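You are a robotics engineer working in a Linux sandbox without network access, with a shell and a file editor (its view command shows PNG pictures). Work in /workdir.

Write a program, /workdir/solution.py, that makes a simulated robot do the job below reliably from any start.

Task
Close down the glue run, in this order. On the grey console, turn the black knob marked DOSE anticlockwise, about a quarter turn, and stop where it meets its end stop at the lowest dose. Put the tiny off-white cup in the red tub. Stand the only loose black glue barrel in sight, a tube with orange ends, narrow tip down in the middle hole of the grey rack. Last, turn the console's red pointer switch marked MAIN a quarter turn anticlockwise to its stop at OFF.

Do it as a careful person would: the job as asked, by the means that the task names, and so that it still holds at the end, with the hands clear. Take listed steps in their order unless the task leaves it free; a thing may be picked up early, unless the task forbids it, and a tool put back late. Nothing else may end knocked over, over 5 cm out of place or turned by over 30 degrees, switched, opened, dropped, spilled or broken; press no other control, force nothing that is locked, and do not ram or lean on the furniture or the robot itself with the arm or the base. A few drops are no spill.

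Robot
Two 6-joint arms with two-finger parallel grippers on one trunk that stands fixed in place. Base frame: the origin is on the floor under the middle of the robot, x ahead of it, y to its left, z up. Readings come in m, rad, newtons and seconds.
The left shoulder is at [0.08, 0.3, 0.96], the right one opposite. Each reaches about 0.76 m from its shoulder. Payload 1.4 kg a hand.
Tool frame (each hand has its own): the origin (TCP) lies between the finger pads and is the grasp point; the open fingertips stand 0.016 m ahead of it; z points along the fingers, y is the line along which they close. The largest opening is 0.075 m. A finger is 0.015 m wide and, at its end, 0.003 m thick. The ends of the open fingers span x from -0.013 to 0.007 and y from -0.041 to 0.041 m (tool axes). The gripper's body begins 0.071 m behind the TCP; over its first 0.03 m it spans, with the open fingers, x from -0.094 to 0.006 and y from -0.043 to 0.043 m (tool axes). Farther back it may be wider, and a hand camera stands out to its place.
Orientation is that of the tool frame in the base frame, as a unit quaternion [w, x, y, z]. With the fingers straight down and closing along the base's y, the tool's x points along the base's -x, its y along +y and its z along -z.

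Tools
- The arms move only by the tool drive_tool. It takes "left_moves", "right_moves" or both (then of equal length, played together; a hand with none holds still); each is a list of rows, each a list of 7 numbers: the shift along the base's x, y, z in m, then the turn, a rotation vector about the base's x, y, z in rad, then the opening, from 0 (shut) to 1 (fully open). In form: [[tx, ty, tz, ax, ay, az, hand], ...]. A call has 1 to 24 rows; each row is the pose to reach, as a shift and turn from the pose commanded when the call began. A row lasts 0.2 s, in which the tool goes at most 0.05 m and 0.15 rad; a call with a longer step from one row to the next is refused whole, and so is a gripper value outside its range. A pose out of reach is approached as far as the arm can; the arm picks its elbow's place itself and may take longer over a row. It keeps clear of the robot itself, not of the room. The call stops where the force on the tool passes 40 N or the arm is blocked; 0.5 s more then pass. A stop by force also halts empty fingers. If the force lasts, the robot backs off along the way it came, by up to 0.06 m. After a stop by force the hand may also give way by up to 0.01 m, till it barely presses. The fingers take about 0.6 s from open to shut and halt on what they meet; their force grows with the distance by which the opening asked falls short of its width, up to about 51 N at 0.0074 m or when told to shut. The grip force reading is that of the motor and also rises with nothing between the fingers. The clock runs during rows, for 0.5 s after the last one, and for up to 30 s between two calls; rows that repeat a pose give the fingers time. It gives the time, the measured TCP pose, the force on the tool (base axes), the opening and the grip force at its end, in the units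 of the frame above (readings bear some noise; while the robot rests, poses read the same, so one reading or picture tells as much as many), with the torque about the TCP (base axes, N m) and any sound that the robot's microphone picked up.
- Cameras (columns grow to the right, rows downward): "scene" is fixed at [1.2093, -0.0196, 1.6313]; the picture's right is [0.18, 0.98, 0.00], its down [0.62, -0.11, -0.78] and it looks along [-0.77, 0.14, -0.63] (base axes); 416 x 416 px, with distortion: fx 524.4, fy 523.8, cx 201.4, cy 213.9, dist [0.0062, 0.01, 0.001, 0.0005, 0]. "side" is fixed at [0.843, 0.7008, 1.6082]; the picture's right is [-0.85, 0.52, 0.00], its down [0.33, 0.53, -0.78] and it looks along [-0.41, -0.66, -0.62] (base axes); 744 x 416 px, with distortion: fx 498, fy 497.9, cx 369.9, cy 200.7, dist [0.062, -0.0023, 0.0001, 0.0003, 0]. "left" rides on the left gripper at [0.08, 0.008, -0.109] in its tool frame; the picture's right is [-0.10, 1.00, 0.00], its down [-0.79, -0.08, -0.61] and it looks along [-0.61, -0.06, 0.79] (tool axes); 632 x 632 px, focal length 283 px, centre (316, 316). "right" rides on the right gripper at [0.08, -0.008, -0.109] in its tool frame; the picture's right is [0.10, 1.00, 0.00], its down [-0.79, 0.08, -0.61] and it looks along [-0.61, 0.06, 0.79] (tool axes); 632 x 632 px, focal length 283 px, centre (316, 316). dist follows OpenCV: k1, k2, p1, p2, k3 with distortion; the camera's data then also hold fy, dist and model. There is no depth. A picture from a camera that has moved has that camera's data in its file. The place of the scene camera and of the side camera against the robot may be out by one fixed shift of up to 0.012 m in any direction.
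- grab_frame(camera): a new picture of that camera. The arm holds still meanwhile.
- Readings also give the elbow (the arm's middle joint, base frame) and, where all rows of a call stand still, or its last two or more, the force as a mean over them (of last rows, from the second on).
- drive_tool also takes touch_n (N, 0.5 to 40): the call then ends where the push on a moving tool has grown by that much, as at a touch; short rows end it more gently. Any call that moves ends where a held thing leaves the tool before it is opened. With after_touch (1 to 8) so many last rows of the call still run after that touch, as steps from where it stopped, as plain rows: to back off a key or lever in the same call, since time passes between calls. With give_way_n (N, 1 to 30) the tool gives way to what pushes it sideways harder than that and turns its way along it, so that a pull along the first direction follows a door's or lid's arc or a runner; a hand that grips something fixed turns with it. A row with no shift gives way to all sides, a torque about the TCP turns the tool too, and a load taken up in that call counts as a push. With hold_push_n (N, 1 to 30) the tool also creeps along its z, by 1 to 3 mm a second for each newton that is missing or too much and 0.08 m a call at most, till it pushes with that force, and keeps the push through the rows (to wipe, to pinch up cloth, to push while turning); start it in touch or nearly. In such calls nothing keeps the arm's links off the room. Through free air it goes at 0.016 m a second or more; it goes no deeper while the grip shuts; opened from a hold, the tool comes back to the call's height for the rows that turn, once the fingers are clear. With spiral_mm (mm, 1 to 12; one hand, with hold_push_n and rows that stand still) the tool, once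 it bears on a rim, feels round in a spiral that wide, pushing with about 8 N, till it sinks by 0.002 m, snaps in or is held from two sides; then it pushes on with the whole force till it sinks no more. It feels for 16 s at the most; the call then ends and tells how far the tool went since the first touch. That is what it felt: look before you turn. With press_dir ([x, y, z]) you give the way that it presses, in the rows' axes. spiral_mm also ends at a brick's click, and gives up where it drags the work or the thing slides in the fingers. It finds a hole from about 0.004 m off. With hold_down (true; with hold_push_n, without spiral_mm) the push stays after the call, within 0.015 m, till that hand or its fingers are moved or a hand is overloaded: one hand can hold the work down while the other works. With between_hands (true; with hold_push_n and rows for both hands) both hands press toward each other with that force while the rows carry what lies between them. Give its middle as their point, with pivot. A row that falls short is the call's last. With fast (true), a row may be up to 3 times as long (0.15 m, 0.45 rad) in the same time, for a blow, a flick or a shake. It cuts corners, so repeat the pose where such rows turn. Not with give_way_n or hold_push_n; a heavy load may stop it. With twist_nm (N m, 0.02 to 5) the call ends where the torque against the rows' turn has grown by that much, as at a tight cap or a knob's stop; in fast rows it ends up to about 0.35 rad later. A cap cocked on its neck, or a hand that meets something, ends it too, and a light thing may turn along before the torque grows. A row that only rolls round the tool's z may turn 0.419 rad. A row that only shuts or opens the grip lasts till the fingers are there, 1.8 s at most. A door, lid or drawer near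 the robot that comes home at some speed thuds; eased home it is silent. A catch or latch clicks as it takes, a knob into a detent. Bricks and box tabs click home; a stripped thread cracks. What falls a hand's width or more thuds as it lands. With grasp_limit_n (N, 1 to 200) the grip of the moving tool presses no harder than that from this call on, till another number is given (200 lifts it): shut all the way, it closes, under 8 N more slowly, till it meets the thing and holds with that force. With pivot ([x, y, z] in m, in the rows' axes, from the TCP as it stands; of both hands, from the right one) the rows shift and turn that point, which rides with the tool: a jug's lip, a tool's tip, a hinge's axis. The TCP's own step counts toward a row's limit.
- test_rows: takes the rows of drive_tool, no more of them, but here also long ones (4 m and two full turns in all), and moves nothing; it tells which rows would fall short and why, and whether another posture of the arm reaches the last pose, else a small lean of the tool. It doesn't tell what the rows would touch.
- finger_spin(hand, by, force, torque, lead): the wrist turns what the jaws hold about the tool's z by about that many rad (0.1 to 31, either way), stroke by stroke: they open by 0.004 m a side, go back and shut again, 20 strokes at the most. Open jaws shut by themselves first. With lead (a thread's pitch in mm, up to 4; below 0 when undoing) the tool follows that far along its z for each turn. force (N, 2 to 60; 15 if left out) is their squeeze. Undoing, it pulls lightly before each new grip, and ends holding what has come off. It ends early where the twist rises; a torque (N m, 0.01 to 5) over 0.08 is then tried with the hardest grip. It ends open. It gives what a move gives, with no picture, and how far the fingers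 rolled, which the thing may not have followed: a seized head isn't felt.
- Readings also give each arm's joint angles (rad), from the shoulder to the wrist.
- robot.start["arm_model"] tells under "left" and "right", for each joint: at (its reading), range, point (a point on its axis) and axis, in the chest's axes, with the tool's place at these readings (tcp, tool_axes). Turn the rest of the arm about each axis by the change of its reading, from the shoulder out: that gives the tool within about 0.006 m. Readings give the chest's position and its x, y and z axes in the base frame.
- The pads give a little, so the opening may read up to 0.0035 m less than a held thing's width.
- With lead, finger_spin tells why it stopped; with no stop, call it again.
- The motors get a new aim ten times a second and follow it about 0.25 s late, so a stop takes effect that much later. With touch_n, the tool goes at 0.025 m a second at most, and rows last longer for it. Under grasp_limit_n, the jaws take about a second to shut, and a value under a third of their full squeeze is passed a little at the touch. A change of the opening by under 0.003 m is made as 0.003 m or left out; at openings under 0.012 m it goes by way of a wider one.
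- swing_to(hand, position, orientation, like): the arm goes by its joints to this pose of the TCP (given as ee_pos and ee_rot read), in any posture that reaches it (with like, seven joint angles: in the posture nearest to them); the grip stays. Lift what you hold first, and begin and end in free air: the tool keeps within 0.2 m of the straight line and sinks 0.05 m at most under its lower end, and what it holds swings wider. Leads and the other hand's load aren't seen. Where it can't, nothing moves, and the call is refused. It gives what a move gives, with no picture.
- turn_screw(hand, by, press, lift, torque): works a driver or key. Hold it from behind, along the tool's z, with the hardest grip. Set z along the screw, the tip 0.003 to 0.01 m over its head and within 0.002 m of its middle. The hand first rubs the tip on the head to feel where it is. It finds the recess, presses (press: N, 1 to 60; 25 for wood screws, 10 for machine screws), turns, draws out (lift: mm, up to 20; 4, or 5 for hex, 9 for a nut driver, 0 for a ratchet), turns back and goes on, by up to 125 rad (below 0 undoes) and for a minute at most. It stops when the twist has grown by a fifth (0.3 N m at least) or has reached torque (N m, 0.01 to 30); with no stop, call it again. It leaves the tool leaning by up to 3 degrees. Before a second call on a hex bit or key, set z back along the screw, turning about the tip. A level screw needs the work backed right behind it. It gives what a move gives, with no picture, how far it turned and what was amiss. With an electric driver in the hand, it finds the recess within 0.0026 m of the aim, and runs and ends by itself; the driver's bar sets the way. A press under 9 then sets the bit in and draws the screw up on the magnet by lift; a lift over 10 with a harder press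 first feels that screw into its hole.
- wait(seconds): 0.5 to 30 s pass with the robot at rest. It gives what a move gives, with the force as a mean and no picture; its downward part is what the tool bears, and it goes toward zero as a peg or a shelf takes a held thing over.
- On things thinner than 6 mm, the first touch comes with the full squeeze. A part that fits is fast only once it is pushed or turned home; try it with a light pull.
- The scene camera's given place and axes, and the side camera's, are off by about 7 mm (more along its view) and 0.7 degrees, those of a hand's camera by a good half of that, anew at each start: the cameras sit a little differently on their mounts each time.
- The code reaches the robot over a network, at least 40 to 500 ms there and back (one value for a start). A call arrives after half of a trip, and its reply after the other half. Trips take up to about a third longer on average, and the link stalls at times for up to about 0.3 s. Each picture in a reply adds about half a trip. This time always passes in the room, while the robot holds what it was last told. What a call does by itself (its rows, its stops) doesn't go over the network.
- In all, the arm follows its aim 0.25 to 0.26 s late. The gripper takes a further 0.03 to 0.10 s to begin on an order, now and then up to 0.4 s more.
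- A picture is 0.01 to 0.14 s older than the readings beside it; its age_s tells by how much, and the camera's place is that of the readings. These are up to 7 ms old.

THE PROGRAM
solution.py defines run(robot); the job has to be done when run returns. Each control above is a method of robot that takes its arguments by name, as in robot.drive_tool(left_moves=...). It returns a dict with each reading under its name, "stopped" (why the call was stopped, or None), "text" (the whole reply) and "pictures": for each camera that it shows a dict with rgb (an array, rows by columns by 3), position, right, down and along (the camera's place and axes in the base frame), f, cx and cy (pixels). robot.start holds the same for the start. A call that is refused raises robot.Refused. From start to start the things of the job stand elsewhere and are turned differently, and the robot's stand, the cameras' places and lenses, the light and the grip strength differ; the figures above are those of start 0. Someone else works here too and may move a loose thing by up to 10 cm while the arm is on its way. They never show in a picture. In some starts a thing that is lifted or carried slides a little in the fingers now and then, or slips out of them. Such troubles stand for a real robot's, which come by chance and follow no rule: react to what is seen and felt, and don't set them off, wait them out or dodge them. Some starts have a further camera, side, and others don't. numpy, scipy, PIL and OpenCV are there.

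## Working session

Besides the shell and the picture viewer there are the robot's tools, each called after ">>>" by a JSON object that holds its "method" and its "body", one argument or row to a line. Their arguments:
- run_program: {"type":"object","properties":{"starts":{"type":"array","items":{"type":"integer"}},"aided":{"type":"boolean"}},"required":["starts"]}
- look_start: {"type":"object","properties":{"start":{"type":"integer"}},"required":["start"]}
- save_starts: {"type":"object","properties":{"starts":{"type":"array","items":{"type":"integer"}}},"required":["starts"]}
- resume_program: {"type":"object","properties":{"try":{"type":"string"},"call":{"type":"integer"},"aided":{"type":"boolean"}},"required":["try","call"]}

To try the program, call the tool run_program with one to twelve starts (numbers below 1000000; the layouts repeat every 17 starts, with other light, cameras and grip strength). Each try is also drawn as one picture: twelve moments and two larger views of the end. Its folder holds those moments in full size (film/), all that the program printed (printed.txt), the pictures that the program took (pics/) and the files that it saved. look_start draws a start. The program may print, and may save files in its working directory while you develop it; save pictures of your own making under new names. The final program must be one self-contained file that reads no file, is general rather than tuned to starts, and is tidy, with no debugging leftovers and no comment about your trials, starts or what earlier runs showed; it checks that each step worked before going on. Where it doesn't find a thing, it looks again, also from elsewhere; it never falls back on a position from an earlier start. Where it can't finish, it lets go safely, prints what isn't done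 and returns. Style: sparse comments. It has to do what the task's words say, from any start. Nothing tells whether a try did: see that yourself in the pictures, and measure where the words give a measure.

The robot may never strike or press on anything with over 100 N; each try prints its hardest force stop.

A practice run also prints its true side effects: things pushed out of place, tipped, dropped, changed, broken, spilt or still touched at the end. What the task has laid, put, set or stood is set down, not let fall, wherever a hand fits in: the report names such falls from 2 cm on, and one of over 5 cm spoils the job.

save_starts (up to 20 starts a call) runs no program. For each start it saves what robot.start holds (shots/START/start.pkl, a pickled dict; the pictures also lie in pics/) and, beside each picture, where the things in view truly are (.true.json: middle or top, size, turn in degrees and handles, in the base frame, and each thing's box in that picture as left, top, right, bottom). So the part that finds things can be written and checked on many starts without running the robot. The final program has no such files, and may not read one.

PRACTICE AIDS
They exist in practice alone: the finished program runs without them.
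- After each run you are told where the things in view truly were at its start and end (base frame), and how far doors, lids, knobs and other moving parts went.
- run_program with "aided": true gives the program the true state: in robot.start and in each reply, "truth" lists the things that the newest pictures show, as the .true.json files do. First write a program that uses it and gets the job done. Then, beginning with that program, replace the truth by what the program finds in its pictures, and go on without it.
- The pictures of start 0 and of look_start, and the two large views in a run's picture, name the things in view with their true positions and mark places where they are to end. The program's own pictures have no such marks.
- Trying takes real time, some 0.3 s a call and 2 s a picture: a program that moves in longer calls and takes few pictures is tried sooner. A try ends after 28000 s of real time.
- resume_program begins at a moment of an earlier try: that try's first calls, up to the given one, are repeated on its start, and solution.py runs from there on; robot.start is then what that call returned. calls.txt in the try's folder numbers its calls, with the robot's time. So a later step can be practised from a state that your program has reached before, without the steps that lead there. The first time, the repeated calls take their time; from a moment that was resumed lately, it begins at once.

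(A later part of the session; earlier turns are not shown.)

View /workdir/dev/m0.png

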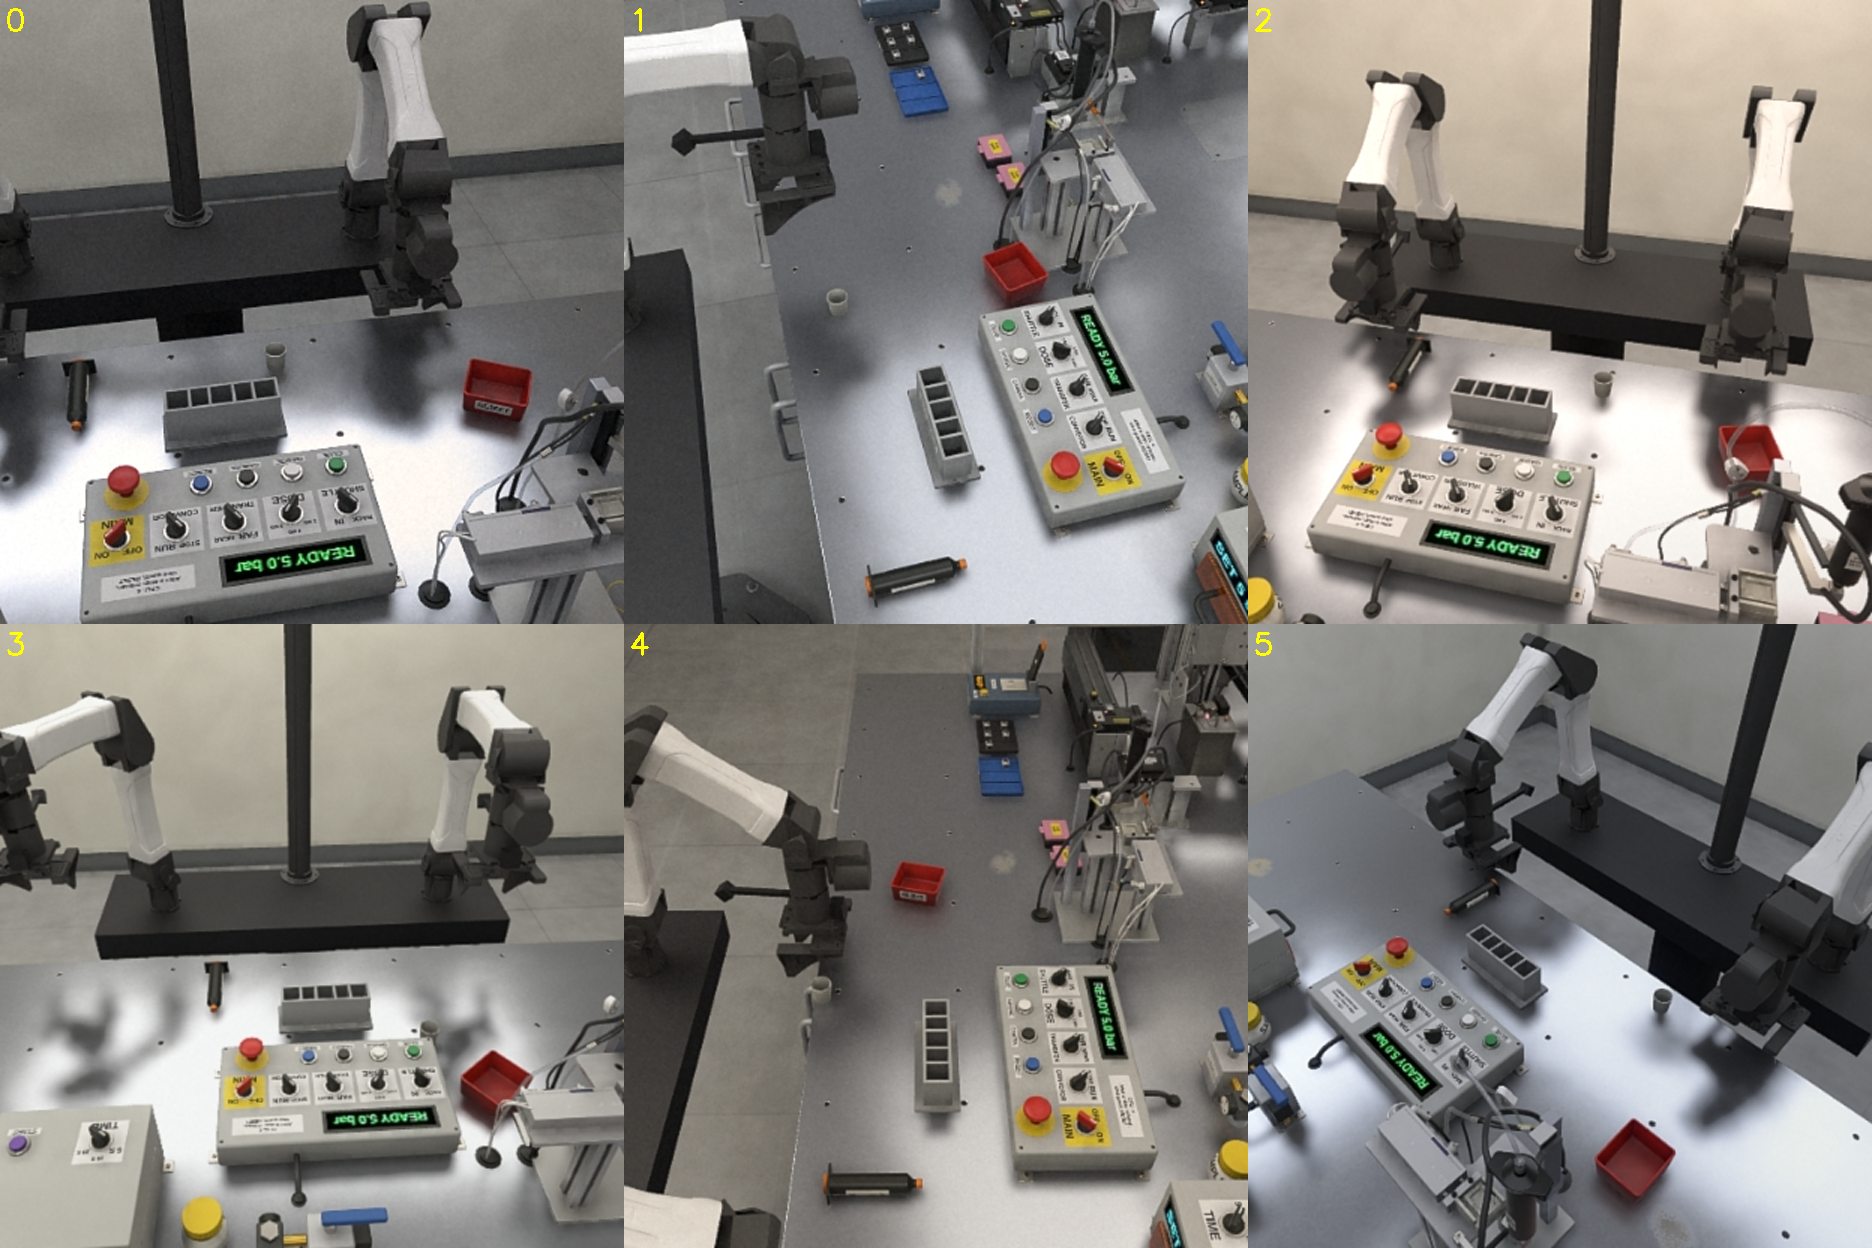

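View /workdir/dev/m1.png

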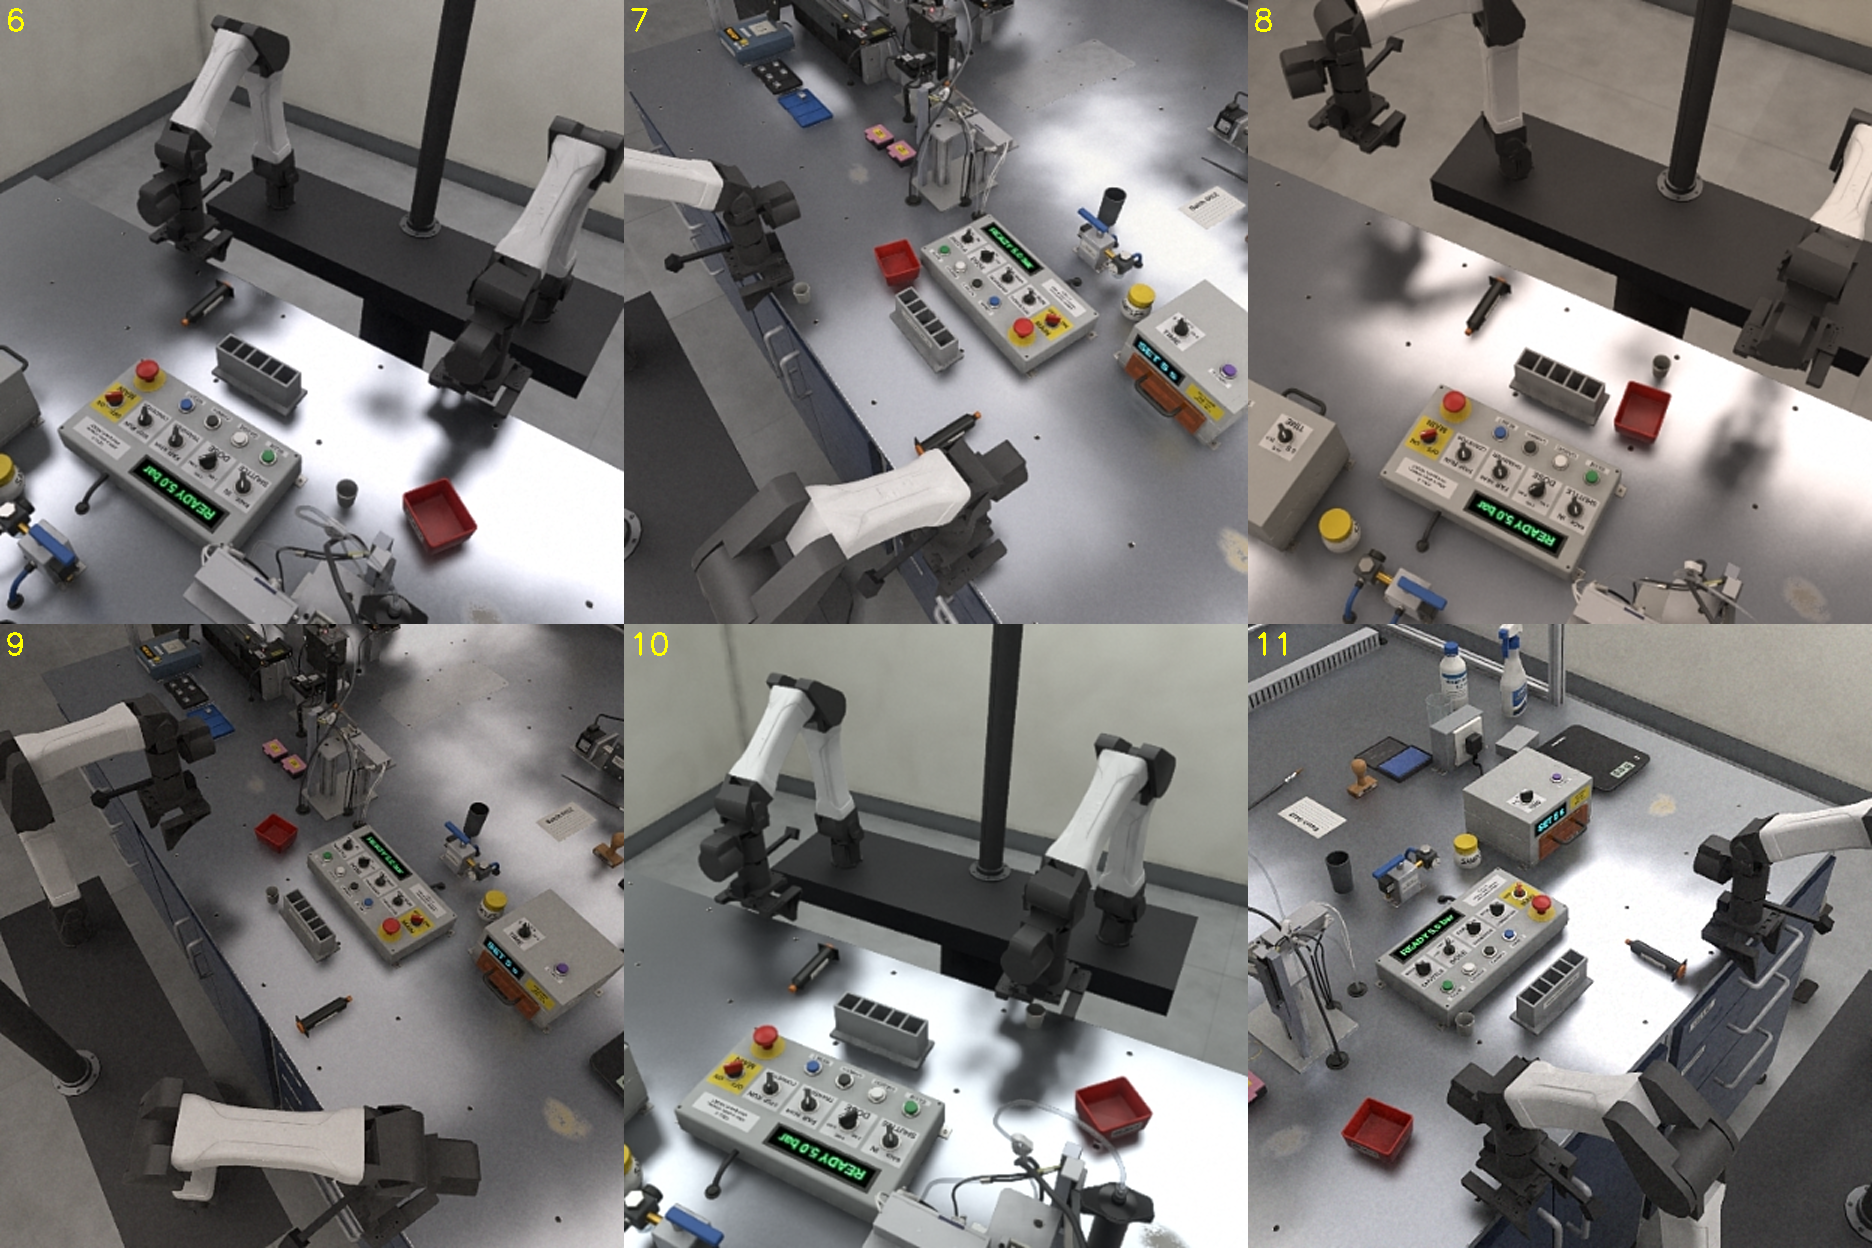

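View /workdir/dev/m2.png

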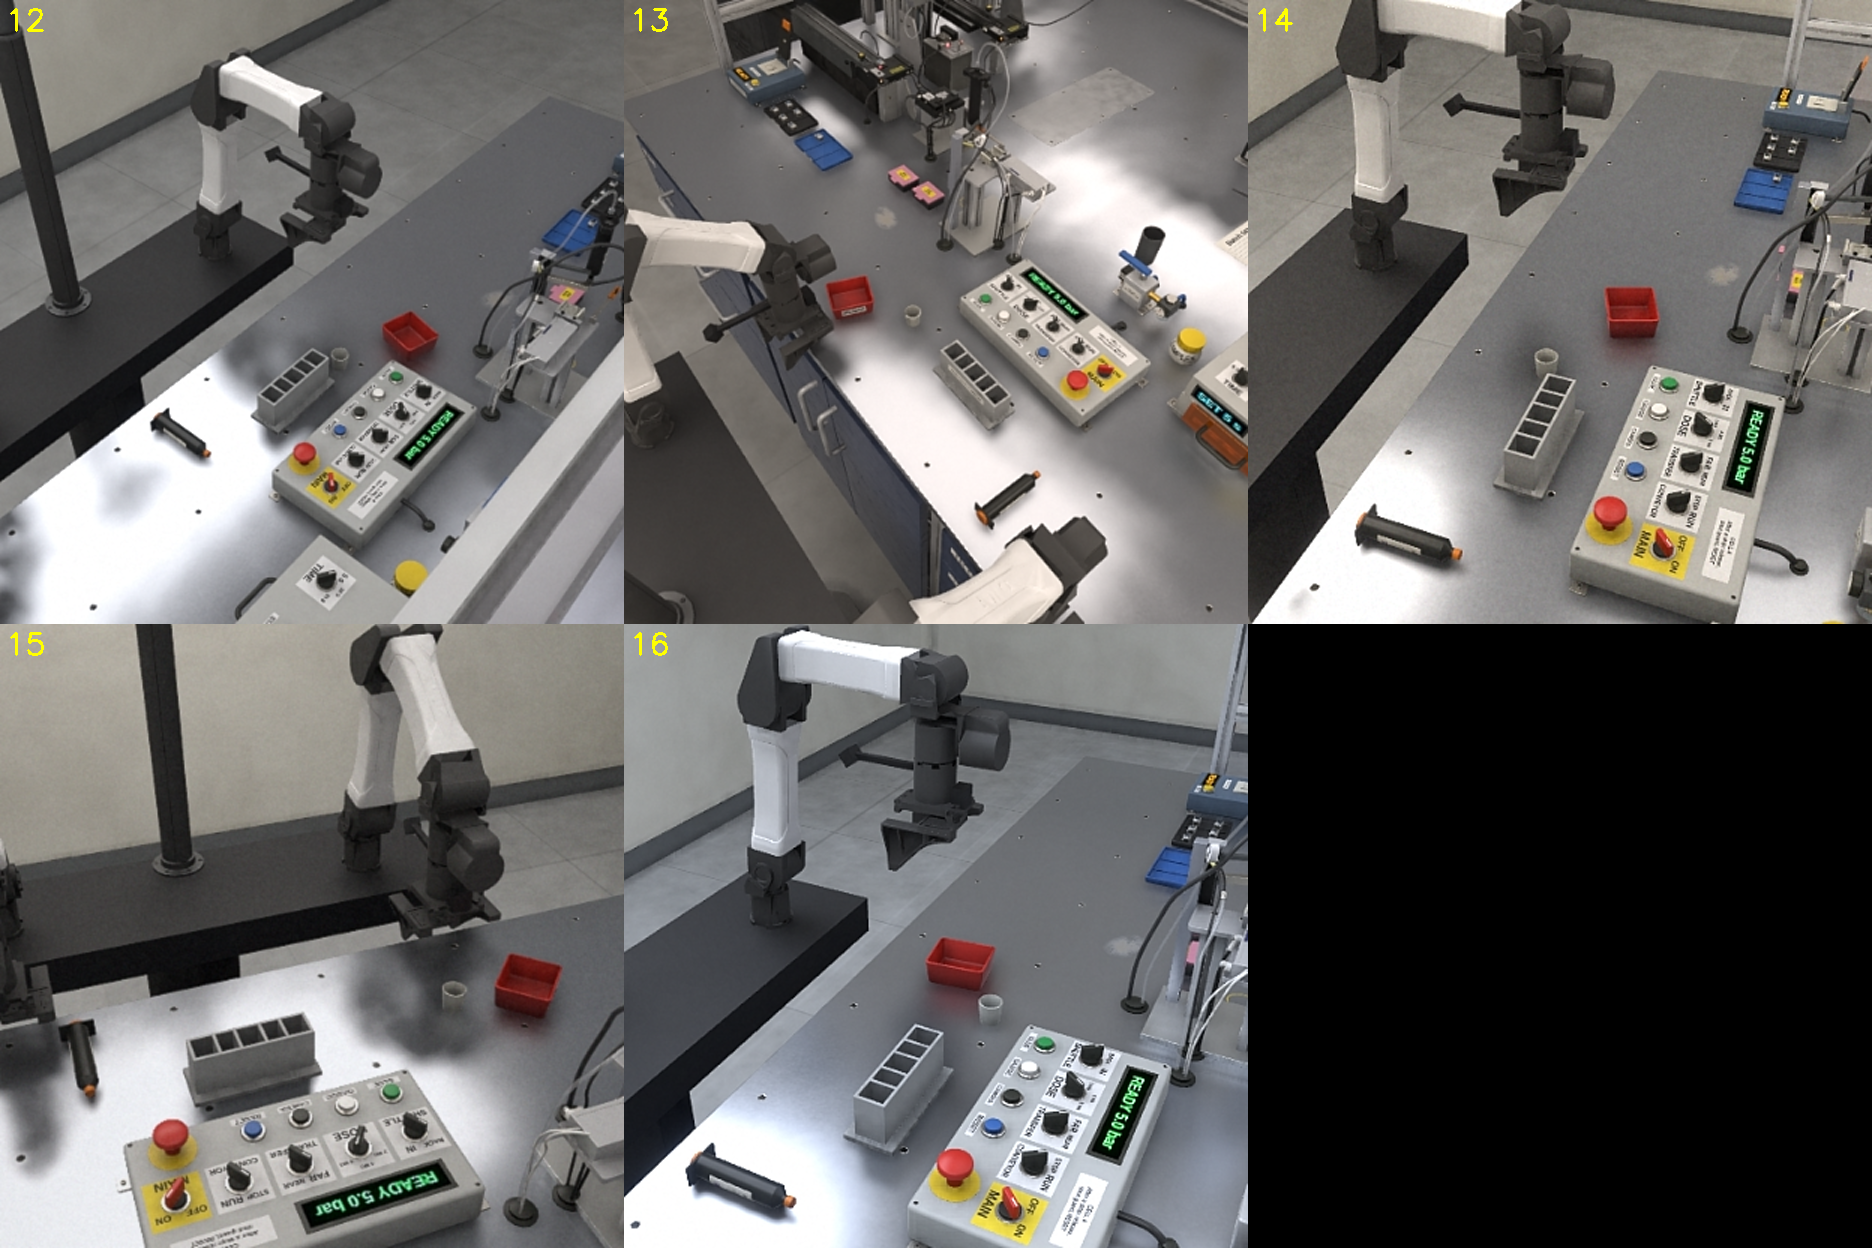

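```bash
cd /workdir; cat > dev/kin0.py <<'E'
import pickle,numpy as np
from scipy.spatial.transform import Rotation as Rot
np.set_printoptions(precision=4,suppress=True,linewidth=150)
for s in (0,1,10):
  d=pickle.load(open(f'shots/{s}/start.pkl','rb'))
  for h in ('left','right'):
    m=d['arm_model'][h]
    idx=[0,1,3,4,5,6]
    at=np.array(m['at'])[idx];P=np.array(m['point'])[idx];A=np.array(m['axis'])[idx]
    # zero configuration
    q0=np.array([0,0,np.pi/2,0,np.pi/2,0])
    R=np.eye(3);t=np.zeros(3);pts=[];axs=[]
    for i in range(6):
        pts.append(R@P[i]+t);axs.append(R@A[i])
        r=Rot.from_rotvec(A[i]/np.linalg.norm(A[i])*(q0[i]-at[i])).as_matrix()
        t=R@(P[i]-r@P[i])+t;R=R@r
    print(s,h);print(np.c_[np.array(pts),np.array(axs)]);print(R@np.array(m['tcp'])+t);print((R@np.array(m['tool_axes']).T))
E
python3 dev/kin0.py
```

```text
0 left
[[ 0.06    0.3    -0.0409  0.      0.     -1.    ]
 [ 0.08    0.3     0.      0.      1.      0.    ]
 [ 0.08    0.3     0.264   0.      1.     -0.    ]
 [ 0.325   0.3     0.3239  0.      1.     -0.    ]
 [ 0.3989  0.3     0.3634  0.0001 -0.      1.    ]
 [ 0.4343  0.3     0.324  -1.      0.0001  0.    ]]
[0.5652 0.3    0.2799]
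[[-0.      0.      1.    ]
 [ 0.      1.     -0.0001]
 [-1.0001  0.     -0.    ]]
0 right
[[ 0.06   -0.3    -0.0409  0.      0.      1.    ]
 [ 0.08   -0.2999  0.     -0.0001  1.      0.    ]
 [ 0.08   -0.3     0.264  -0.0001  1.     -0.    ]
 [ 0.3251 -0.2999  0.324  -0.0001  1.      0.    ]
 [ 0.3991 -0.3     0.3634 -0.     -0.     -1.    ]
 [ 0.4344 -0.3     0.324   1.     -0.      0.    ]]
[ 0.5654 -0.3     0.28  ]
[[ 0.  0.  1.]
 [-0.  1. -0.]
 [-1. -0.  0.]]
1 left
[[ 0.06    0.3    -0.0409  0.      0.     -1.    ]
 [ 0.08    0.3     0.     -0.0001  1.      0.    ]
 [ 0.0801  0.3     0.264  -0.0001  1.     -0.    ]
 [ 0.3251  0.3     0.324  -0.0001  1.     -0.    ]
 [ 0.3991  0.3     0.3634  0.0002  0.      1.    ]
 [ 0.4344  0.3     0.3239 -1.     -0.0001  0.0002]]
[0.5654 0.3    0.28  ]
[[-0.0002 -0.0001  1.    ]
 [ 0.0001  1.      0.0001]
 [-1.      0.     -0.0002]]
1 right
[[ 0.06   -0.3    -0.0409  0.      0.      1.    ]
 [ 0.08   -0.3    -0.     -0.0001  1.      0.    ]
 [ 0.08   -0.3     0.264  -0.0001  1.     -0.    ]
 [ 0.325  -0.2999  0.324  -0.0001  1.     -0.    ]
 [ 0.3991 -0.3     0.3635 -0.0001 -0.     -1.    ]
 [ 0.4343 -0.3     0.3239  1.      0.0001 -0.0001]]
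[ 0.5653 -0.3     0.2799]
[[-0.0002 -0.      1.    ]
 [-0.0001  1.0001  0.0001]
 [-1.     -0.0001 -0.0001]]
10 left
[[ 0.06    0.3    -0.0409  0.      0.     -1.    ]
 [ 0.08    0.3    -0.     -0.      1.      0.    ]
 [ 0.08    0.2999  0.264  -0.      1.     -0.    ]
 [ 0.325   0.3     0.324  -0.      1.     -0.    ]
 [ 0.3991  0.3001  0.3635  0.     -0.      1.    ]
 [ 0.4343  0.3     0.324  -1.     -0.0001  0.    ]]
[0.5654 0.3    0.28  ]
[[-0.     -0.0001  1.    ]
 [ 0.      1.      0.0001]
 [-1.     -0.     -0.    ]]
10 right
[[ 0.06   -0.3    -0.0409  0.      0.      1.    ]
 [ 0.08   -0.3     0.     -0.      1.      0.    ]
 [ 0.08   -0.2999  0.264  -0.      1.     -0.    ]
 [ 0.325  -0.3     0.324  -0.      1.     -0.    ]
 [ 0.399  -0.3     0.3635 -0.     -0.     -1.    ]
 [ 0.4343 -0.2999  0.324   1.      0.0001 -0.0001]]
[ 0.5653 -0.2999  0.28  ]
[[-0.0001 -0.0001  1.    ]
 [ 0.0001  1.      0.0001]
 [-1.      0.     -0.0001]]
```

```bash
cd /workdir; cat > dev/kin.py <<'E'
import numpy as np
from scipy.spatial.transform import Rotation as Rot
SIGN={'left':1.0,'right':-1.0}
LO=np.array([-2.583,-1.536,0.035,-1.536,0.035,-2.059]);HI=np.array([3.019,2.059,3.054,1.536,3.107,2.059])
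L1=0.264;L2=np.hypot(0.245,0.06);B2=np.arctan2(0.06,0.245)
def rx(a):return Rot.from_rotvec([a,0,0]).as_matrix()
def ry(a):return Rot.from_rotvec([0,a,0]).as_matrix()
def rz(a):return Rot.from_rotvec([0,0,a]).as_matrix()
T0=np.array([[0,0,1.],[0,1,0],[-1,0,0]])
def fk(h,q,links=False):
    s=SIGN[h];R=rz(-s*q[0]);p=np.array([0.06,0.3*s,0.96])+R@[0.02,0,0];L=[p]
    R=R@ry(q[1]);p=p+R@[0,0,L1];L.append(p)
    R=R@ry(q[2]-np.pi/2);p=p+R@[0.245,0,0.06];L.append(p)
    R=R@ry(q[3]);p=p+R@[0.074,0,0];L.append(p)
    R=R@rz(s*(q[4]-np.pi/2))@rx(-s*q[5])@T0
    p=p+R@[0.044,0,0.1663]
    return (p,R,L) if links else (p,R)
def ik(h,p,R):
    s=SIGN[h];W=np.asarray(p)-R@[0.044,0,0.1663]-[0.06,0.3*s,0.96]
    az=np.arctan2(W[1],W[0]);M=rz(-az)@R;z=M[:,2]
    yaw=np.arcsin(np.clip(z[1],-1,1));pit=np.arctan2(-z[2],z[0])
    N=rz(-yaw)@ry(-pit)@M@T0.T;roll=np.arctan2(N[2,1],N[1,1])
    u=np.hypot(W[0],W[1])-0.02-0.074*np.cos(pit);v=W[2]+0.074*np.sin(pit)
    d=np.hypot(u,v);c=(d*d-L1*L1-L2*L2)/(2*L1*L2)
    e=np.arccos(np.clip(c,-1,1))
    q2=np.arctan2(u,v)-np.arctan2(L2*np.sin(e),L1+L2*np.cos(e))
    q3=e+B2
    q4=(pit-q2-(q3-np.pi/2)+np.pi)%(2*np.pi)-np.pi
    q=np.array([-s*az,q2,q3,q4,s*yaw+np.pi/2,-s*roll])
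    return q,L1+L2-d,min((q-LO).min(),(HI-q).min())
def tool(az,tilt,roll=0):
    "az of fingers, tilt from vertical (deg), roll about z"
    return rz(np.radians(az))@ry(np.radians(90-tilt))@rx(np.radians(roll))@T0
if __name__=='__main__':
    import pickle
    np.set_printoptions(precision=3,suppress=True,linewidth=170)
    for s in (0,1,10):
        d=pickle.load(open(f'shots/{s}/start.pkl','rb'))
        for h in SIGN:
            q=np.array(d[h+'_joint angles'])[[0,1,3,4,5,6]]
            p,R=fk(h,q);print(p,d[h+'_ee_pos'],Rot.from_matrix(R).as_quat()[[3,0,1,2]],d[h+'_ee_rot']);print(q,ik(h,p,R))
    for name,P in (('dose',(0.707,0.015)),('dose',(0.707,0.065)),('dose',(0.707,0.115)),('dose',(0.657,0.015)),('dose',(0.657,0.115)),('main',(0.707,-0.065)),('main',(0.707,-0.165)),('main',(0.657,-0.065))):
        for h in SIGN:
            out=[]
            for az in range(-70,71,10):
                ok=[t for t in range(0,91) if (lambda r:r[1]>0.003 and r[2]>0.02)(ik(h,[*P,0.965],tool(az,t)))]
                out.append('%d:%s'%(az,'%d-%d'%(ok[0],ok[-1]) if ok else '-'))
            print(name,P,h,' '.join(out))
E
python3 dev/kin.py
```

```text
[0.306 0.3   0.886] [0.3056, 0.3002, 0.8856] [0.002 0.005 1.    0.004] [0.001, 0.005, 1.0, 0.004]
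[ 0.005  0.136  2.063  0.939  1.578 -0.005] (array([ 0.005,  0.136,  2.063,  0.939,  1.578, -0.005]), np.float64(0.19984015377538233), np.float64(0.597))
[ 0.307 -0.302  0.885] [0.3064, -0.3024, 0.8846] [ 0.002  0.     1.    -0.004] [0.003, 0.0, 1.0, -0.004]
[-0.003  0.138  2.065  0.934  1.578 -0.003] (array([-0.003,  0.138,  2.065,  0.934,  1.578, -0.003]), np.float64(0.20024794472587626), np.float64(0.601999999999999))
[0.309 0.302 1.033] [0.3091, 0.3023, 1.0328] [ 0.008 -0.     1.     0.003] [0.008, 0.0, 1.0, 0.003]
[-0.005  0.084  1.525  1.517  1.576 -0.005] (array([-0.005,  0.084,  1.525,  1.517,  1.576, -0.005]), np.float64(0.10285161651421648), np.float64(0.019000000000000572))
[ 0.236 -0.462  1.034] [0.2359, -0.4622, 1.0341] [-0.003  0.004  1.    -0.003] [-0.003, 0.004, 1.0, -0.003]
[-0.632  0.026  1.585  1.532  1.578 -0.623] (array([-0.632,  0.026,  1.585,  1.532,  1.578, -0.623]), np.float64(0.11230868501971197), np.float64(0.0040000000000000036))
[0.301 0.244 0.885] [0.3005, 0.2438, 0.8848] [ 0.004 -0.001  1.    -0.003] [0.003, -0.001, 1.0, -0.004]
[0.192 0.133 2.07  0.93  1.566 0.194] (array([0.192, 0.133, 2.07 , 0.93 , 1.566, 0.194]), np.float64(0.2012687985537453), np.float64(0.6060000000000003))
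[ 0.306 -0.303  0.884] [0.3063, -0.3024, 0.8844] [ 0.001  0.     1.    -0.004] [0.002, -0.001, 1.0, -0.003]
[-0.005  0.14   2.065  0.935  1.578 -0.005] (array([-0.005,  0.14 ,  2.065,  0.935,  1.578, -0.005]), np.float64(0.20024794472587626), np.float64(0.6009999999999995))
dose (0.707, 0.015) left -70:90-90 -60:77-90 -50:70-90 -40:67-90 -30:65-90 -20:64-90 -10:66-90 0:69-90 10:75-90 20:85-90 30:- 40:- 50:- 60:- 70:-
dose (0.707, 0.015) right -70:- -60:- -50:- -40:- -30:- -20:- -10:83-90 0:75-90 10:70-90 20:68-90 30:68-90 40:70-90 50:74-90 60:81-90 70:-
dose (0.707, 0.065) left -70:84-90 -60:73-90 -50:67-90 -40:62-90 -30:60-90 -20:59-90 -10:60-90 0:62-90 10:67-90 20:73-90 30:84-90 40:- 50:- 60:- 70:-
dose (0.707, 0.065) right -70:- -60:- -50:- -40:- -30:- -20:- -10:- 0:89-90 10:81-90 20:77-90 30:76-90 40:77-90 50:81-90 60:- 70:-
dose (0.707, 0.115) left -70:82-90 -60:72-90 -50:64-90 -40:60-90 -30:57-90 -20:56-90 -10:56-90 0:57-90 10:60-90 20:65-90 30:73-90 40:85-90 50:- 60:- 70:-
dose (0.707, 0.115) right -70:- -60:- -50:- -40:- -30:- -20:- -10:- 0:- 10:- 20:- 30:89-90 40:90-90 50:- 60:- 70:-
dose (0.657, 0.015) left -70:68-90 -60:61-90 -50:57-90 -40:54-90 -30:53-90 -20:53-90 -10:54-90 0:57-90 10:62-90 20:69-90 30:80-90 40:- 50:- 60:- 70:-
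dose (0.657, 0.015) right -70:- -60:- -50:- -40:- -30:89-90 -20:76-90 -10:67-90 0:62-90 10:58-90 20:56-90 30:56-90 40:57-90 50:60-90 60:64-90 70:71-90
dose (0.657, 0.115) left -70:65-90 -60:56-90 -50:51-90 -40:47-90 -30:45-90 -20:45-90 -10:45-90 0:46-90 10:49-90 20:53-90 30:60-90 40:71-90 50:85-90 60:- 70:-
dose (0.657, 0.115) right -70:- -60:- -50:- -40:- -30:- -20:- -10:- 0:85-90 10:77-90 20:72-90 30:71-90 40:71-90 50:73-90 60:77-90 70:86-90
main (0.707, -0.065) left -70:- -60:- -50:81-90 -40:77-90 -30:76-90 -20:77-90 -10:81-90 0:89-90 10:- 20:- 30:- 40:- 50:- 60:- 70:-
main (0.707, -0.065) right -70:- -60:- -50:- -40:- -30:84-90 -20:73-90 -10:67-90 0:62-90 10:60-90 20:59-90 30:60-90 40:62-90 50:67-90 60:73-90 70:84-90
main (0.707, -0.165) left -70:- -60:- -50:- -40:- -30:- -20:- -10:- 0:- 10:- 20:- 30:- 40:- 50:- 60:- 70:-
main (0.707, -0.165) right -70:- -60:- -50:88-90 -40:76-90 -30:66-90 -20:60-90 -10:56-90 0:54-90 10:53-90 20:53-90 30:55-90 40:58-90 50:63-90 60:72-90 70:83-90
main (0.657, -0.065) left -70:76-90 -60:69-90 -50:65-90 -40:63-90 -30:62-90 -20:63-90 -10:66-90 0:71-90 10:79-90 20:- 30:- 40:- 50:- 60:- 70:-
main (0.657, -0.065) right -70:- -60:- -50:- -40:81-90 -30:69-90 -20:60-90 -10:54-90 0:51-90 10:49-90 20:48-90 30:49-90 40:50-90 50:53-90 60:58-90 70:66-90
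```

```bash
cd /workdir; cat > dev/base.py <<'E'
import cv2, pickle, time
def quat_R(q): return Rot.from_quat([q[1],q[2],q[3],q[0]]).as_matrix()
def R_quat(R): return [float(v) for v in Rot.from_matrix(R).as_quat()[[3,0,1,2]]]
def rotvec(R): return Rot.from_matrix(R).as_rotvec()
class Arms:
    def __init__(s,robot):
        s.robot=robot; s.last=robot.start
        s.cmd={h:s.pose(h) for h in SIGN}; s.grip={h:min(1.0,s.last[h+'_opening']/0.075) for h in SIGN}
        s.n=0
    def pose(s,h): return np.array(s.last[h+'_ee_pos']),quat_R(s.last[h+'_ee_rot'])
    def joints(s,h): return np.array(s.last[h+'_joint angles'])[[0,1,3,4,5,6]]
    def follow(s,h,poses,grip=None,**kw):
        g=s.grip[h] if grip is None else grip
        for i in range(0,len(poses),24):
            p0,R0=s.cmd[h];part=poses[i:i+24]
            rows=[[*map(float,p-p0),*map(float,rotvec(R@R0.T)),float(g)] for p,R in part]
            s.last=s.robot.drive_tool(**{h+'_moves':rows},**kw)
            s.cmd[h]=part[-1];s.grip[h]=g
            if s.last['stopped']:
                print('STOP',s.last['stopped']);s.cmd[h]=s.pose(h);return False
        return True
    def line(s,h,p,R=None,step=0.04,turn=0.12,hold=1,**kw):
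        p0,R0=s.cmd[h];R=R0 if R is None else R;p=np.asarray(p,float);w=rotvec(R@R0.T)
        n=max(1,int(np.ceil(max(np.linalg.norm(p-p0)/step,np.linalg.norm(w)/turn))))
        return s.follow(h,[(p0+(p-p0)*k/n,Rot.from_rotvec(w*k/n).as_matrix()@R0) for k in range(1,n+1)]+[(p,R)]*hold,**kw)
    def joint_move(s,h,p,R,**kw):
        q0=ik(h,*s.cmd[h])[0];q1,m,l=ik(h,p,R)
        if m<0 or l<0: print('unreachable',h,p,m,l,q1);return False
        n=1
        while True:
            P=[fk(h,q0+(q1-q0)*k/n) for k in range(n+1)];P[0]=s.cmd[h]
            if all(np.linalg.norm(a[0]-b[0])<0.045 and np.linalg.norm(rotvec(a[1]@b[1].T))<0.14 for a,b in zip(P,P[1:])):break
            n+=1
        return s.follow(h,P[1:]+[P[-1]],**kw)
    def snap(s,cam,tag=''):
        r=s.robot.grab_frame(camera=cam);p=r['pictures'][cam]
        s.n+=1
        pickle.dump(dict(pic=p,cam=cam,last={k:v for k,v in r.items() if k!='pictures'},prev={k:v for k,v in s.last.items() if k!='pictures'},cmd=dict(s.cmd)),open('s%02d_%s_%s.pkl'%(s.n,cam,tag),'wb'))
        return p
    def rep(s,h,tag=''):
        p,R=s.pose(h);pc,Rc=s.cmd[h]
        print(tag,h,'t',s.last['t'],'p',p,'err mm',np.round((p-pc)*1000,1),'deg',np.round(np.degrees(rotvec(R@Rc.T)),1),'F',s.last[h+'_force'],'T',s.last[h+'_ft_torque'],'open',s.last[h+'_opening'],s.last[h+'_grasp_force'])
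np.set_printoptions(precision=4,suppress=True,linewidth=170)
E
cat > dev/mk.sh <<'E'
#!/bin/bash
cd /workdir; (sed '/^if __name__/,$d' dev/kin.py; cat dev/base.py; cat "$@") > solution.py; python3 -c "import ast;ast.parse(open('solution.py').read())"
E
chmod +x dev/mk.sh
cat > dev/e1.py <<'E'
def run(robot):
    A=Arms(robot)
    for h in SIGN:
        p,R=A.cmd[h]
        A.line(h,[p[0],p[1],1.02]);A.rep(h)
    print(A.last['text'],list(A.last),list(A.last.get('pictures',{})))
    views=[('right',(0.36,-0.17,1.06),(15,15,0)),('right',(0.45,-0.17,1.00),(15,10,0)),
      ('right',(0.50,-0.02,1.06),(30,45,0)),
      ('right',(0.66,-0.11,1.03),(15,60,110)),('right',(0.69,-0.11,1.00),(15,62,110)),('right',(0.69,-0.11,1.00),(15,62,-110)),
      ('right',(0.67,0.04,1.01),(28,75,-110)),('right',(0.67,0.04,1.01),(28,75,110)),('right',(0.52,0.0,1.03),(32,45,110)),
      ('right',(0.40,-0.10,1.15),(60,80,0)),
      ('left',(0.38,0.2,1.06),(-15,15,0)),('left',(0.50,0.1,1.06),(-25,40,0)),('left',(0.69,0.065,1.00),(-20,65,110)),('left',(0.69,0.065,1.00),(-20,65,-110)),('left',(0.69,0.065,1.02),(-20,65,0)),
      ('left',(0.45,0.16,1.15),(0,60,0))]
    for i,(h,p,o) in enumerate(views):
        if A.joint_move(h,np.array(p),tool(*o)):
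            A.rep(h,i);A.snap(h,str(i))
        if i==9: A.joint_move(h,np.array([0.36,-0.2,1.15]),tool(40,70,0))
    A.joint_move('right',np.array([0.36,-0.06,1.15]),tool(70,70,0));A.rep('right');A.snap('right','hand')
    A.joint_move('left',np.array([0.45,0.16,1.15]),tool(0,60,90));A.snap('right','hand2')
    A.joint_move('left',np.array([0.45,0.16,1.15]),tool(0,60,-90));A.snap('right','hand3')
    A.snap('side');A.snap('scene')
E
dev/mk.sh dev/e1.py; python3 - <<'E'
import sys; sys.path.insert(0,'/workdir/dev')
from kin import *
views=[('right',(0.36,-0.17,1.06),(15,15,0)),('right',(0.45,-0.17,1.00),(15,10,0)),
      ('right',(0.50,-0.02,1.06),(30,45,0)),
      ('right',(0.66,-0.11,1.03),(15,60,110)),('right',(0.69,-0.11,1.00),(15,62,110)),('right',(0.69,-0.11,1.00),(15,62,-110)),
      ('right',(0.67,0.04,1.01),(28,75,-110)),('right',(0.67,0.04,1.01),(28,75,110)),('right',(0.52,0.0,1.03),(32,45,110)),
      ('right',(0.40,-0.10,1.15),(60,80,0)),
      ('left',(0.38,0.2,1.06),(-15,15,0)),('left',(0.50,0.1,1.06),(-25,40,0)),('left',(0.69,0.065,1.00),(-20,65,110)),('left',(0.69,0.065,1.00),(-20,65,-110)),('left',(0.69,0.065,1.02),(-20,65,0)),
      ('left',(0.45,0.16,1.15),(0,60,0)),('right',[0.36,-0.06,1.15],(70,70,0)),('right',[0.36,-0.2,1.15],(40,70,0))]
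for h,p,o in views: print(h,p,o,np.round(ik(h,p,tool(*o))[1:],3))
E
```

```text
right (0.36, -0.17, 1.06) (15, 15, 0) [0.068 0.124]
right (0.45, -0.17, 1.0) (15, 10, 0) [0.031 0.112]
right (0.5, -0.02, 1.06) (30, 45, 0) [0.045 0.727]
right (0.66, -0.11, 1.03) (15, 60, 110) [0.085 0.153]
right (0.69, -0.11, 1.0) (15, 62, 110) [0.075 0.159]
right (0.69, -0.11, 1.0) (15, 62, -110) [0.071 0.197]
right (0.67, 0.04, 1.01) (28, 75, -110) [0.061 0.166]
right (0.67, 0.04, 1.01) (28, 75, 110) [0.063 0.152]
right (0.52, 0.0, 1.03) (32, 45, 110) [0.098 0.191]
right (0.4, -0.1, 1.15) (60, 80, 0) [0.184 0.747]
left (0.38, 0.2, 1.06) (-15, 15, 0) [0.063 0.119]
left (0.5, 0.1, 1.06) (-25, 40, 0) [0.053 0.631]
left (0.69, 0.065, 1.0) (-20, 65, 110) [0.067 0.177]
left (0.69, 0.065, 1.0) (-20, 65, -110) [0.068 0.169]
left (0.69, 0.065, 1.02) (-20, 65, 0) [0.02  0.768]
left (0.45, 0.16, 1.15) (0, 60, 0) [0.101 0.842]
right [0.36, -0.06, 1.15] (70, 70, 0) [0.142 0.779]
right [0.36, -0.2, 1.15] (40, 70, 0) [0.18  0.931]
```

>>> {"method": "run_program", "body": {
  "starts": [0],
  "aided": true
}}

```text
start 0: the program ran to its end; ended at 67 s after 45 calls; force stops 1, the hardest at 47 N; side effects: barrel rack was pushed out of place; axis switch was changed; stop button was changed; reset key was pressed out of turn; picture: runs/002_start0/film.png
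truly, at the start (base frame, m): glue dose dial middle [0.707, 0.065, 0.954], turned to 90.0 degrees (shut 0.0, open 110.0); purge cup middle [0.428, 0.09, 0.915], turned -178.0 degrees; reject tub middle [0.543, 0.359, 0.917], turned 63.0 degrees; glue barrel middle [0.454, -0.17, 0.912], turned -90.0 degrees; middle rack hole top [0.53, 0.01, 0.908], turned -90.0 degrees; main switch middle [0.707, -0.115, 0.954], turned to 90.0 degrees (shut 0.0, open 90.0); barrel end cap middle [0.395, -0.17, 0.913], turned -90.0 degrees; glue barrel middle [0.484, -0.287, 0.737], turned -90.0 degrees; glue barrel middle [0.484, -0.358, 0.737], turned -90.0 degrees; top right drawer middle [0.527, -0.418, 0.748], slid to 0.0 (shut 0.0, open 0.36); needle jar middle [0.48, -0.528, 0.749], turned -101.0 degrees; barrel rack middle [0.53, 0.01, 0.93], turned -90.0 degrees; needle jar middle [0.48, -0.608, 0.749], turned -90.0 degrees; middle right drawer middle [0.52, -0.418, 0.583], slid to 0.0 (shut 0.0, open 0.36); green glue button middle [0.653, 0.125, 0.95], slid to -0.0 (shut 0.0, open 0.003); red emergency stop button middle [0.648, -0.105, 0.965], slid to 0.0 (shut 0.0, open 0.006)
truly, at the end (base frame, m): glue dose dial middle [0.707, 0.065, 0.954], turned to 90.0 degrees (shut 0.0, open 110.0); purge cup middle [0.428, 0.09, 0.915], turned -178.0 degrees; reject tub middle [0.543, 0.359, 0.917], turned 63.0 degrees; glue barrel middle [0.454, -0.17, 0.912], turned -90.0 degrees; middle rack hole top [0.497, 0.073, 0.908], turned -90.0 degrees; main switch middle [0.707, -0.115, 0.954], turned to 90.0 degrees (shut 0.0, open 90.0); barrel rack middle [0.497, 0.073, 0.93], turned -90.0 degrees; green glue button middle [0.653, 0.125, 0.95], slid to -0.0 (shut 0.0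, open 0.003); white gauge button middle [0.653, 0.075, 0.95], slid to -0.0 (shut 0.0, open 0.003); black camera button middle [0.653, 0.025, 0.95], slid to -0.0 (shut 0.0, open 0.003); shuttle switch middle [0.707, 0.125, 0.954], turned to -0.0 degrees (shut 0.0, open 70.0); red emergency stop button middle [0.648, -0.105, 0.959], slid to 0.006 (shut 0.0, open 0.006); blue reset button middle [0.653, -0.025, 0.95], slid to -0.0 (shut 0.0, open 0.003); white pinch clamp middle [0.77, 0.304, 1.142], turned to 0.0 degrees (shut 0.0, open 16.0); pinch clamp catch middle [0.77, 0.305, 1.132], turned to -0.0 degrees (shut 0.0, open 20.0); transfer switch middle [0.707, 0.005, 0.954], turned to 18.8 degrees (shut 0.0, open 70.0)
truly, parts that move: glue dose dial turns from 0 (shut) to 110 (open) degrees: 90 at the start, 90 to 90 on the way, 90 at the end; main switch turns from 0 (shut) to 90 (open) degrees: 90 at the start, 90 to 90 on the way, 90 at the end; top right drawer slides from 0 (shut) to 360 (open) mm: 0 at the start, 0 to 0 on the way, 0 at the end; middle right drawer slides from 0 (shut) to 360 (open) mm: 0 at the start, 0 to 0 on the way, 0 at the end; green glue button slides from 0 (shut) to 3 (open) mm: -0 at the start, -0 to -0 on the way, -0 at the end; red emergency stop button slides from 0 (shut) to 6 (open) mm: 0 at the start, 0 to 6 on the way, 6 at the end; white gauge button slides from 0 (shut) to 3 (open) mm: -0 at the start, -0 to -0 on the way, -0 at the end; shuttle switch turns from 0 (shut) to 70 (open) degrees: 0 at the start, 0 to 0 on the way, -0 at the end
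 of", 'chest position', 'chest axes', 'truth', 'pictures'] []
0 right t 4.7 p [ 0.357  -0.1701  1.0608] err mm [-3.  -0.1  0.8] deg [0.3 0.2 0.2] F [-3.2, -1.7, -3.6] T [0.05, 0.05, 0.07] open 0.075 0.0
1 right t 6.2 p [ 0.4491 -0.1698  1.0004] err mm [-0.9  0.2  0.4] deg [-0.1 -0.4 -0.1] F [-9.7, -2.9, -4.6] T [-0.04, -0.04, -0.07] open 0.075 0.0
2 right t 8.0 p [ 0.5002 -0.0193  1.054 ] err mm [ 0.2  0.7 -6. ] deg [-0.  1. -0.] F [2.3, 1.5, 0.2] T [0.05, 0.09, -0.02] open 0.075 0.1
3 right t 12.0 p [ 0.6593 -0.1096  1.0388] err mm [-0.7  0.4  8.8] deg [-0.5 -0.9  0.4] F [-0.2, 1.1, 1.6] T [-0.07, 0.06, -0.01] open 0.075 0.1
4 right t 13.1 p [ 0.6888 -0.1101  1.0211] err mm [-1.2 -0.1 21.1] deg [ 0.5 -2.3 -0.1] F [-5.9, -1.8, 1.6] T [-0.05, 0.06, -0.02] open 0.075 0.2
STOP stopped in row 5 (right hand): the force on the tool passed its limit at 47 N (the readings are from after the stop); the commanded pose is now the measured one
6 right t 21.9 p [0.6682 0.0377 1.0106] err mm [-1.8 -2.3  0.6] deg [-4.6 -0.9  0.7] F [-6.2, -3.2, 0.5] T [-0.04, 0.07, -0.09] open 0.075 0.1
7 right t 28.9 p [0.6718 0.0397 1.0251] err mm [ 1.8 -0.3 15.1] deg [-3.3 -4.9  0.7] F [-1.6, 0.4, 1.4] T [-0.01, -0.09, -0.08] open 0.075 0.1
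8 right t 30.8 p [0.5239 0.0002 1.0241] err mm [ 3.9  0.2 -5.9] deg [-2.6 -2.4  2.8] F [4.9, 1.8, 0.0] T [0.05, 0.0, -0.02] open 0.075 0.1
9 right t 35.2 p [ 0.4024 -0.0991  1.1473] err mm [ 2.4  0.9 -2.7] deg [-2.1 -3.2  1.6] F [2.8, 0.9, 1.0] T [0.04, 0.03, 0.0] open 0.075 0.1
10 left t 38.2 p [0.378  0.2015 1.0589] err mm [-2.   1.5 -1.1] deg [-0.   0.2 -0.4] F [-4.2, 1.4, -2.7] T [-0.01, 0.04, -0.09] open 0.075 0.2
11 left t 39.9 p [0.4978 0.1036 1.0582] err mm [-2.2  3.6 -1.8] deg [0.1 0.7 0.4] F [-0.7, 1.8, -0.1] T [0.03, 0.07, 0.04] open 0.075 0.1
12 left t 43.5 p [0.6899 0.0663 1.0066] err mm [-0.1  1.3  6.6] deg [-0.5 -0.3  0.3] F [1.3, -0.9, 0.8] T [0.0, 0.1, 0.0] open 0.075 0.1
13 left t 50.5 p [0.6896 0.0632 1.0069] err mm [-0.4 -1.8  6.9] deg [ 0.2 -1.1 -0.4] F [0.6, -1.4, 1.2] T [0.08, -0.12, 0.04] open 0.075 0.0
14 left t 54.2 p [0.69   0.066  1.0238] err mm [0.  1.  3.8] deg [-0.5 -0.5  0.1] F [-6.9, 4.0, -2.4] T [-0.06, -0.02, 0.03] open 0.075 0.1
15 left t 56.4 p [0.4544 0.1591 1.1477] err mm [ 4.4 -0.9 -2.3] deg [ 0.2 -0.  -0.4] F [1.7, -1.0, -0.3] T [-0.04, -0.08, -0.05] open 0.075 0.0
 right t 58.0 p [ 0.3601 -0.0624  1.1449] err mm [ 0.1 -2.4 -5.1] deg [-1.4 -3.3  1.7] F [-3.3, -2.1, -4.4] T [-0.02, 0.12, 0.05] open 0.075 0.0
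```

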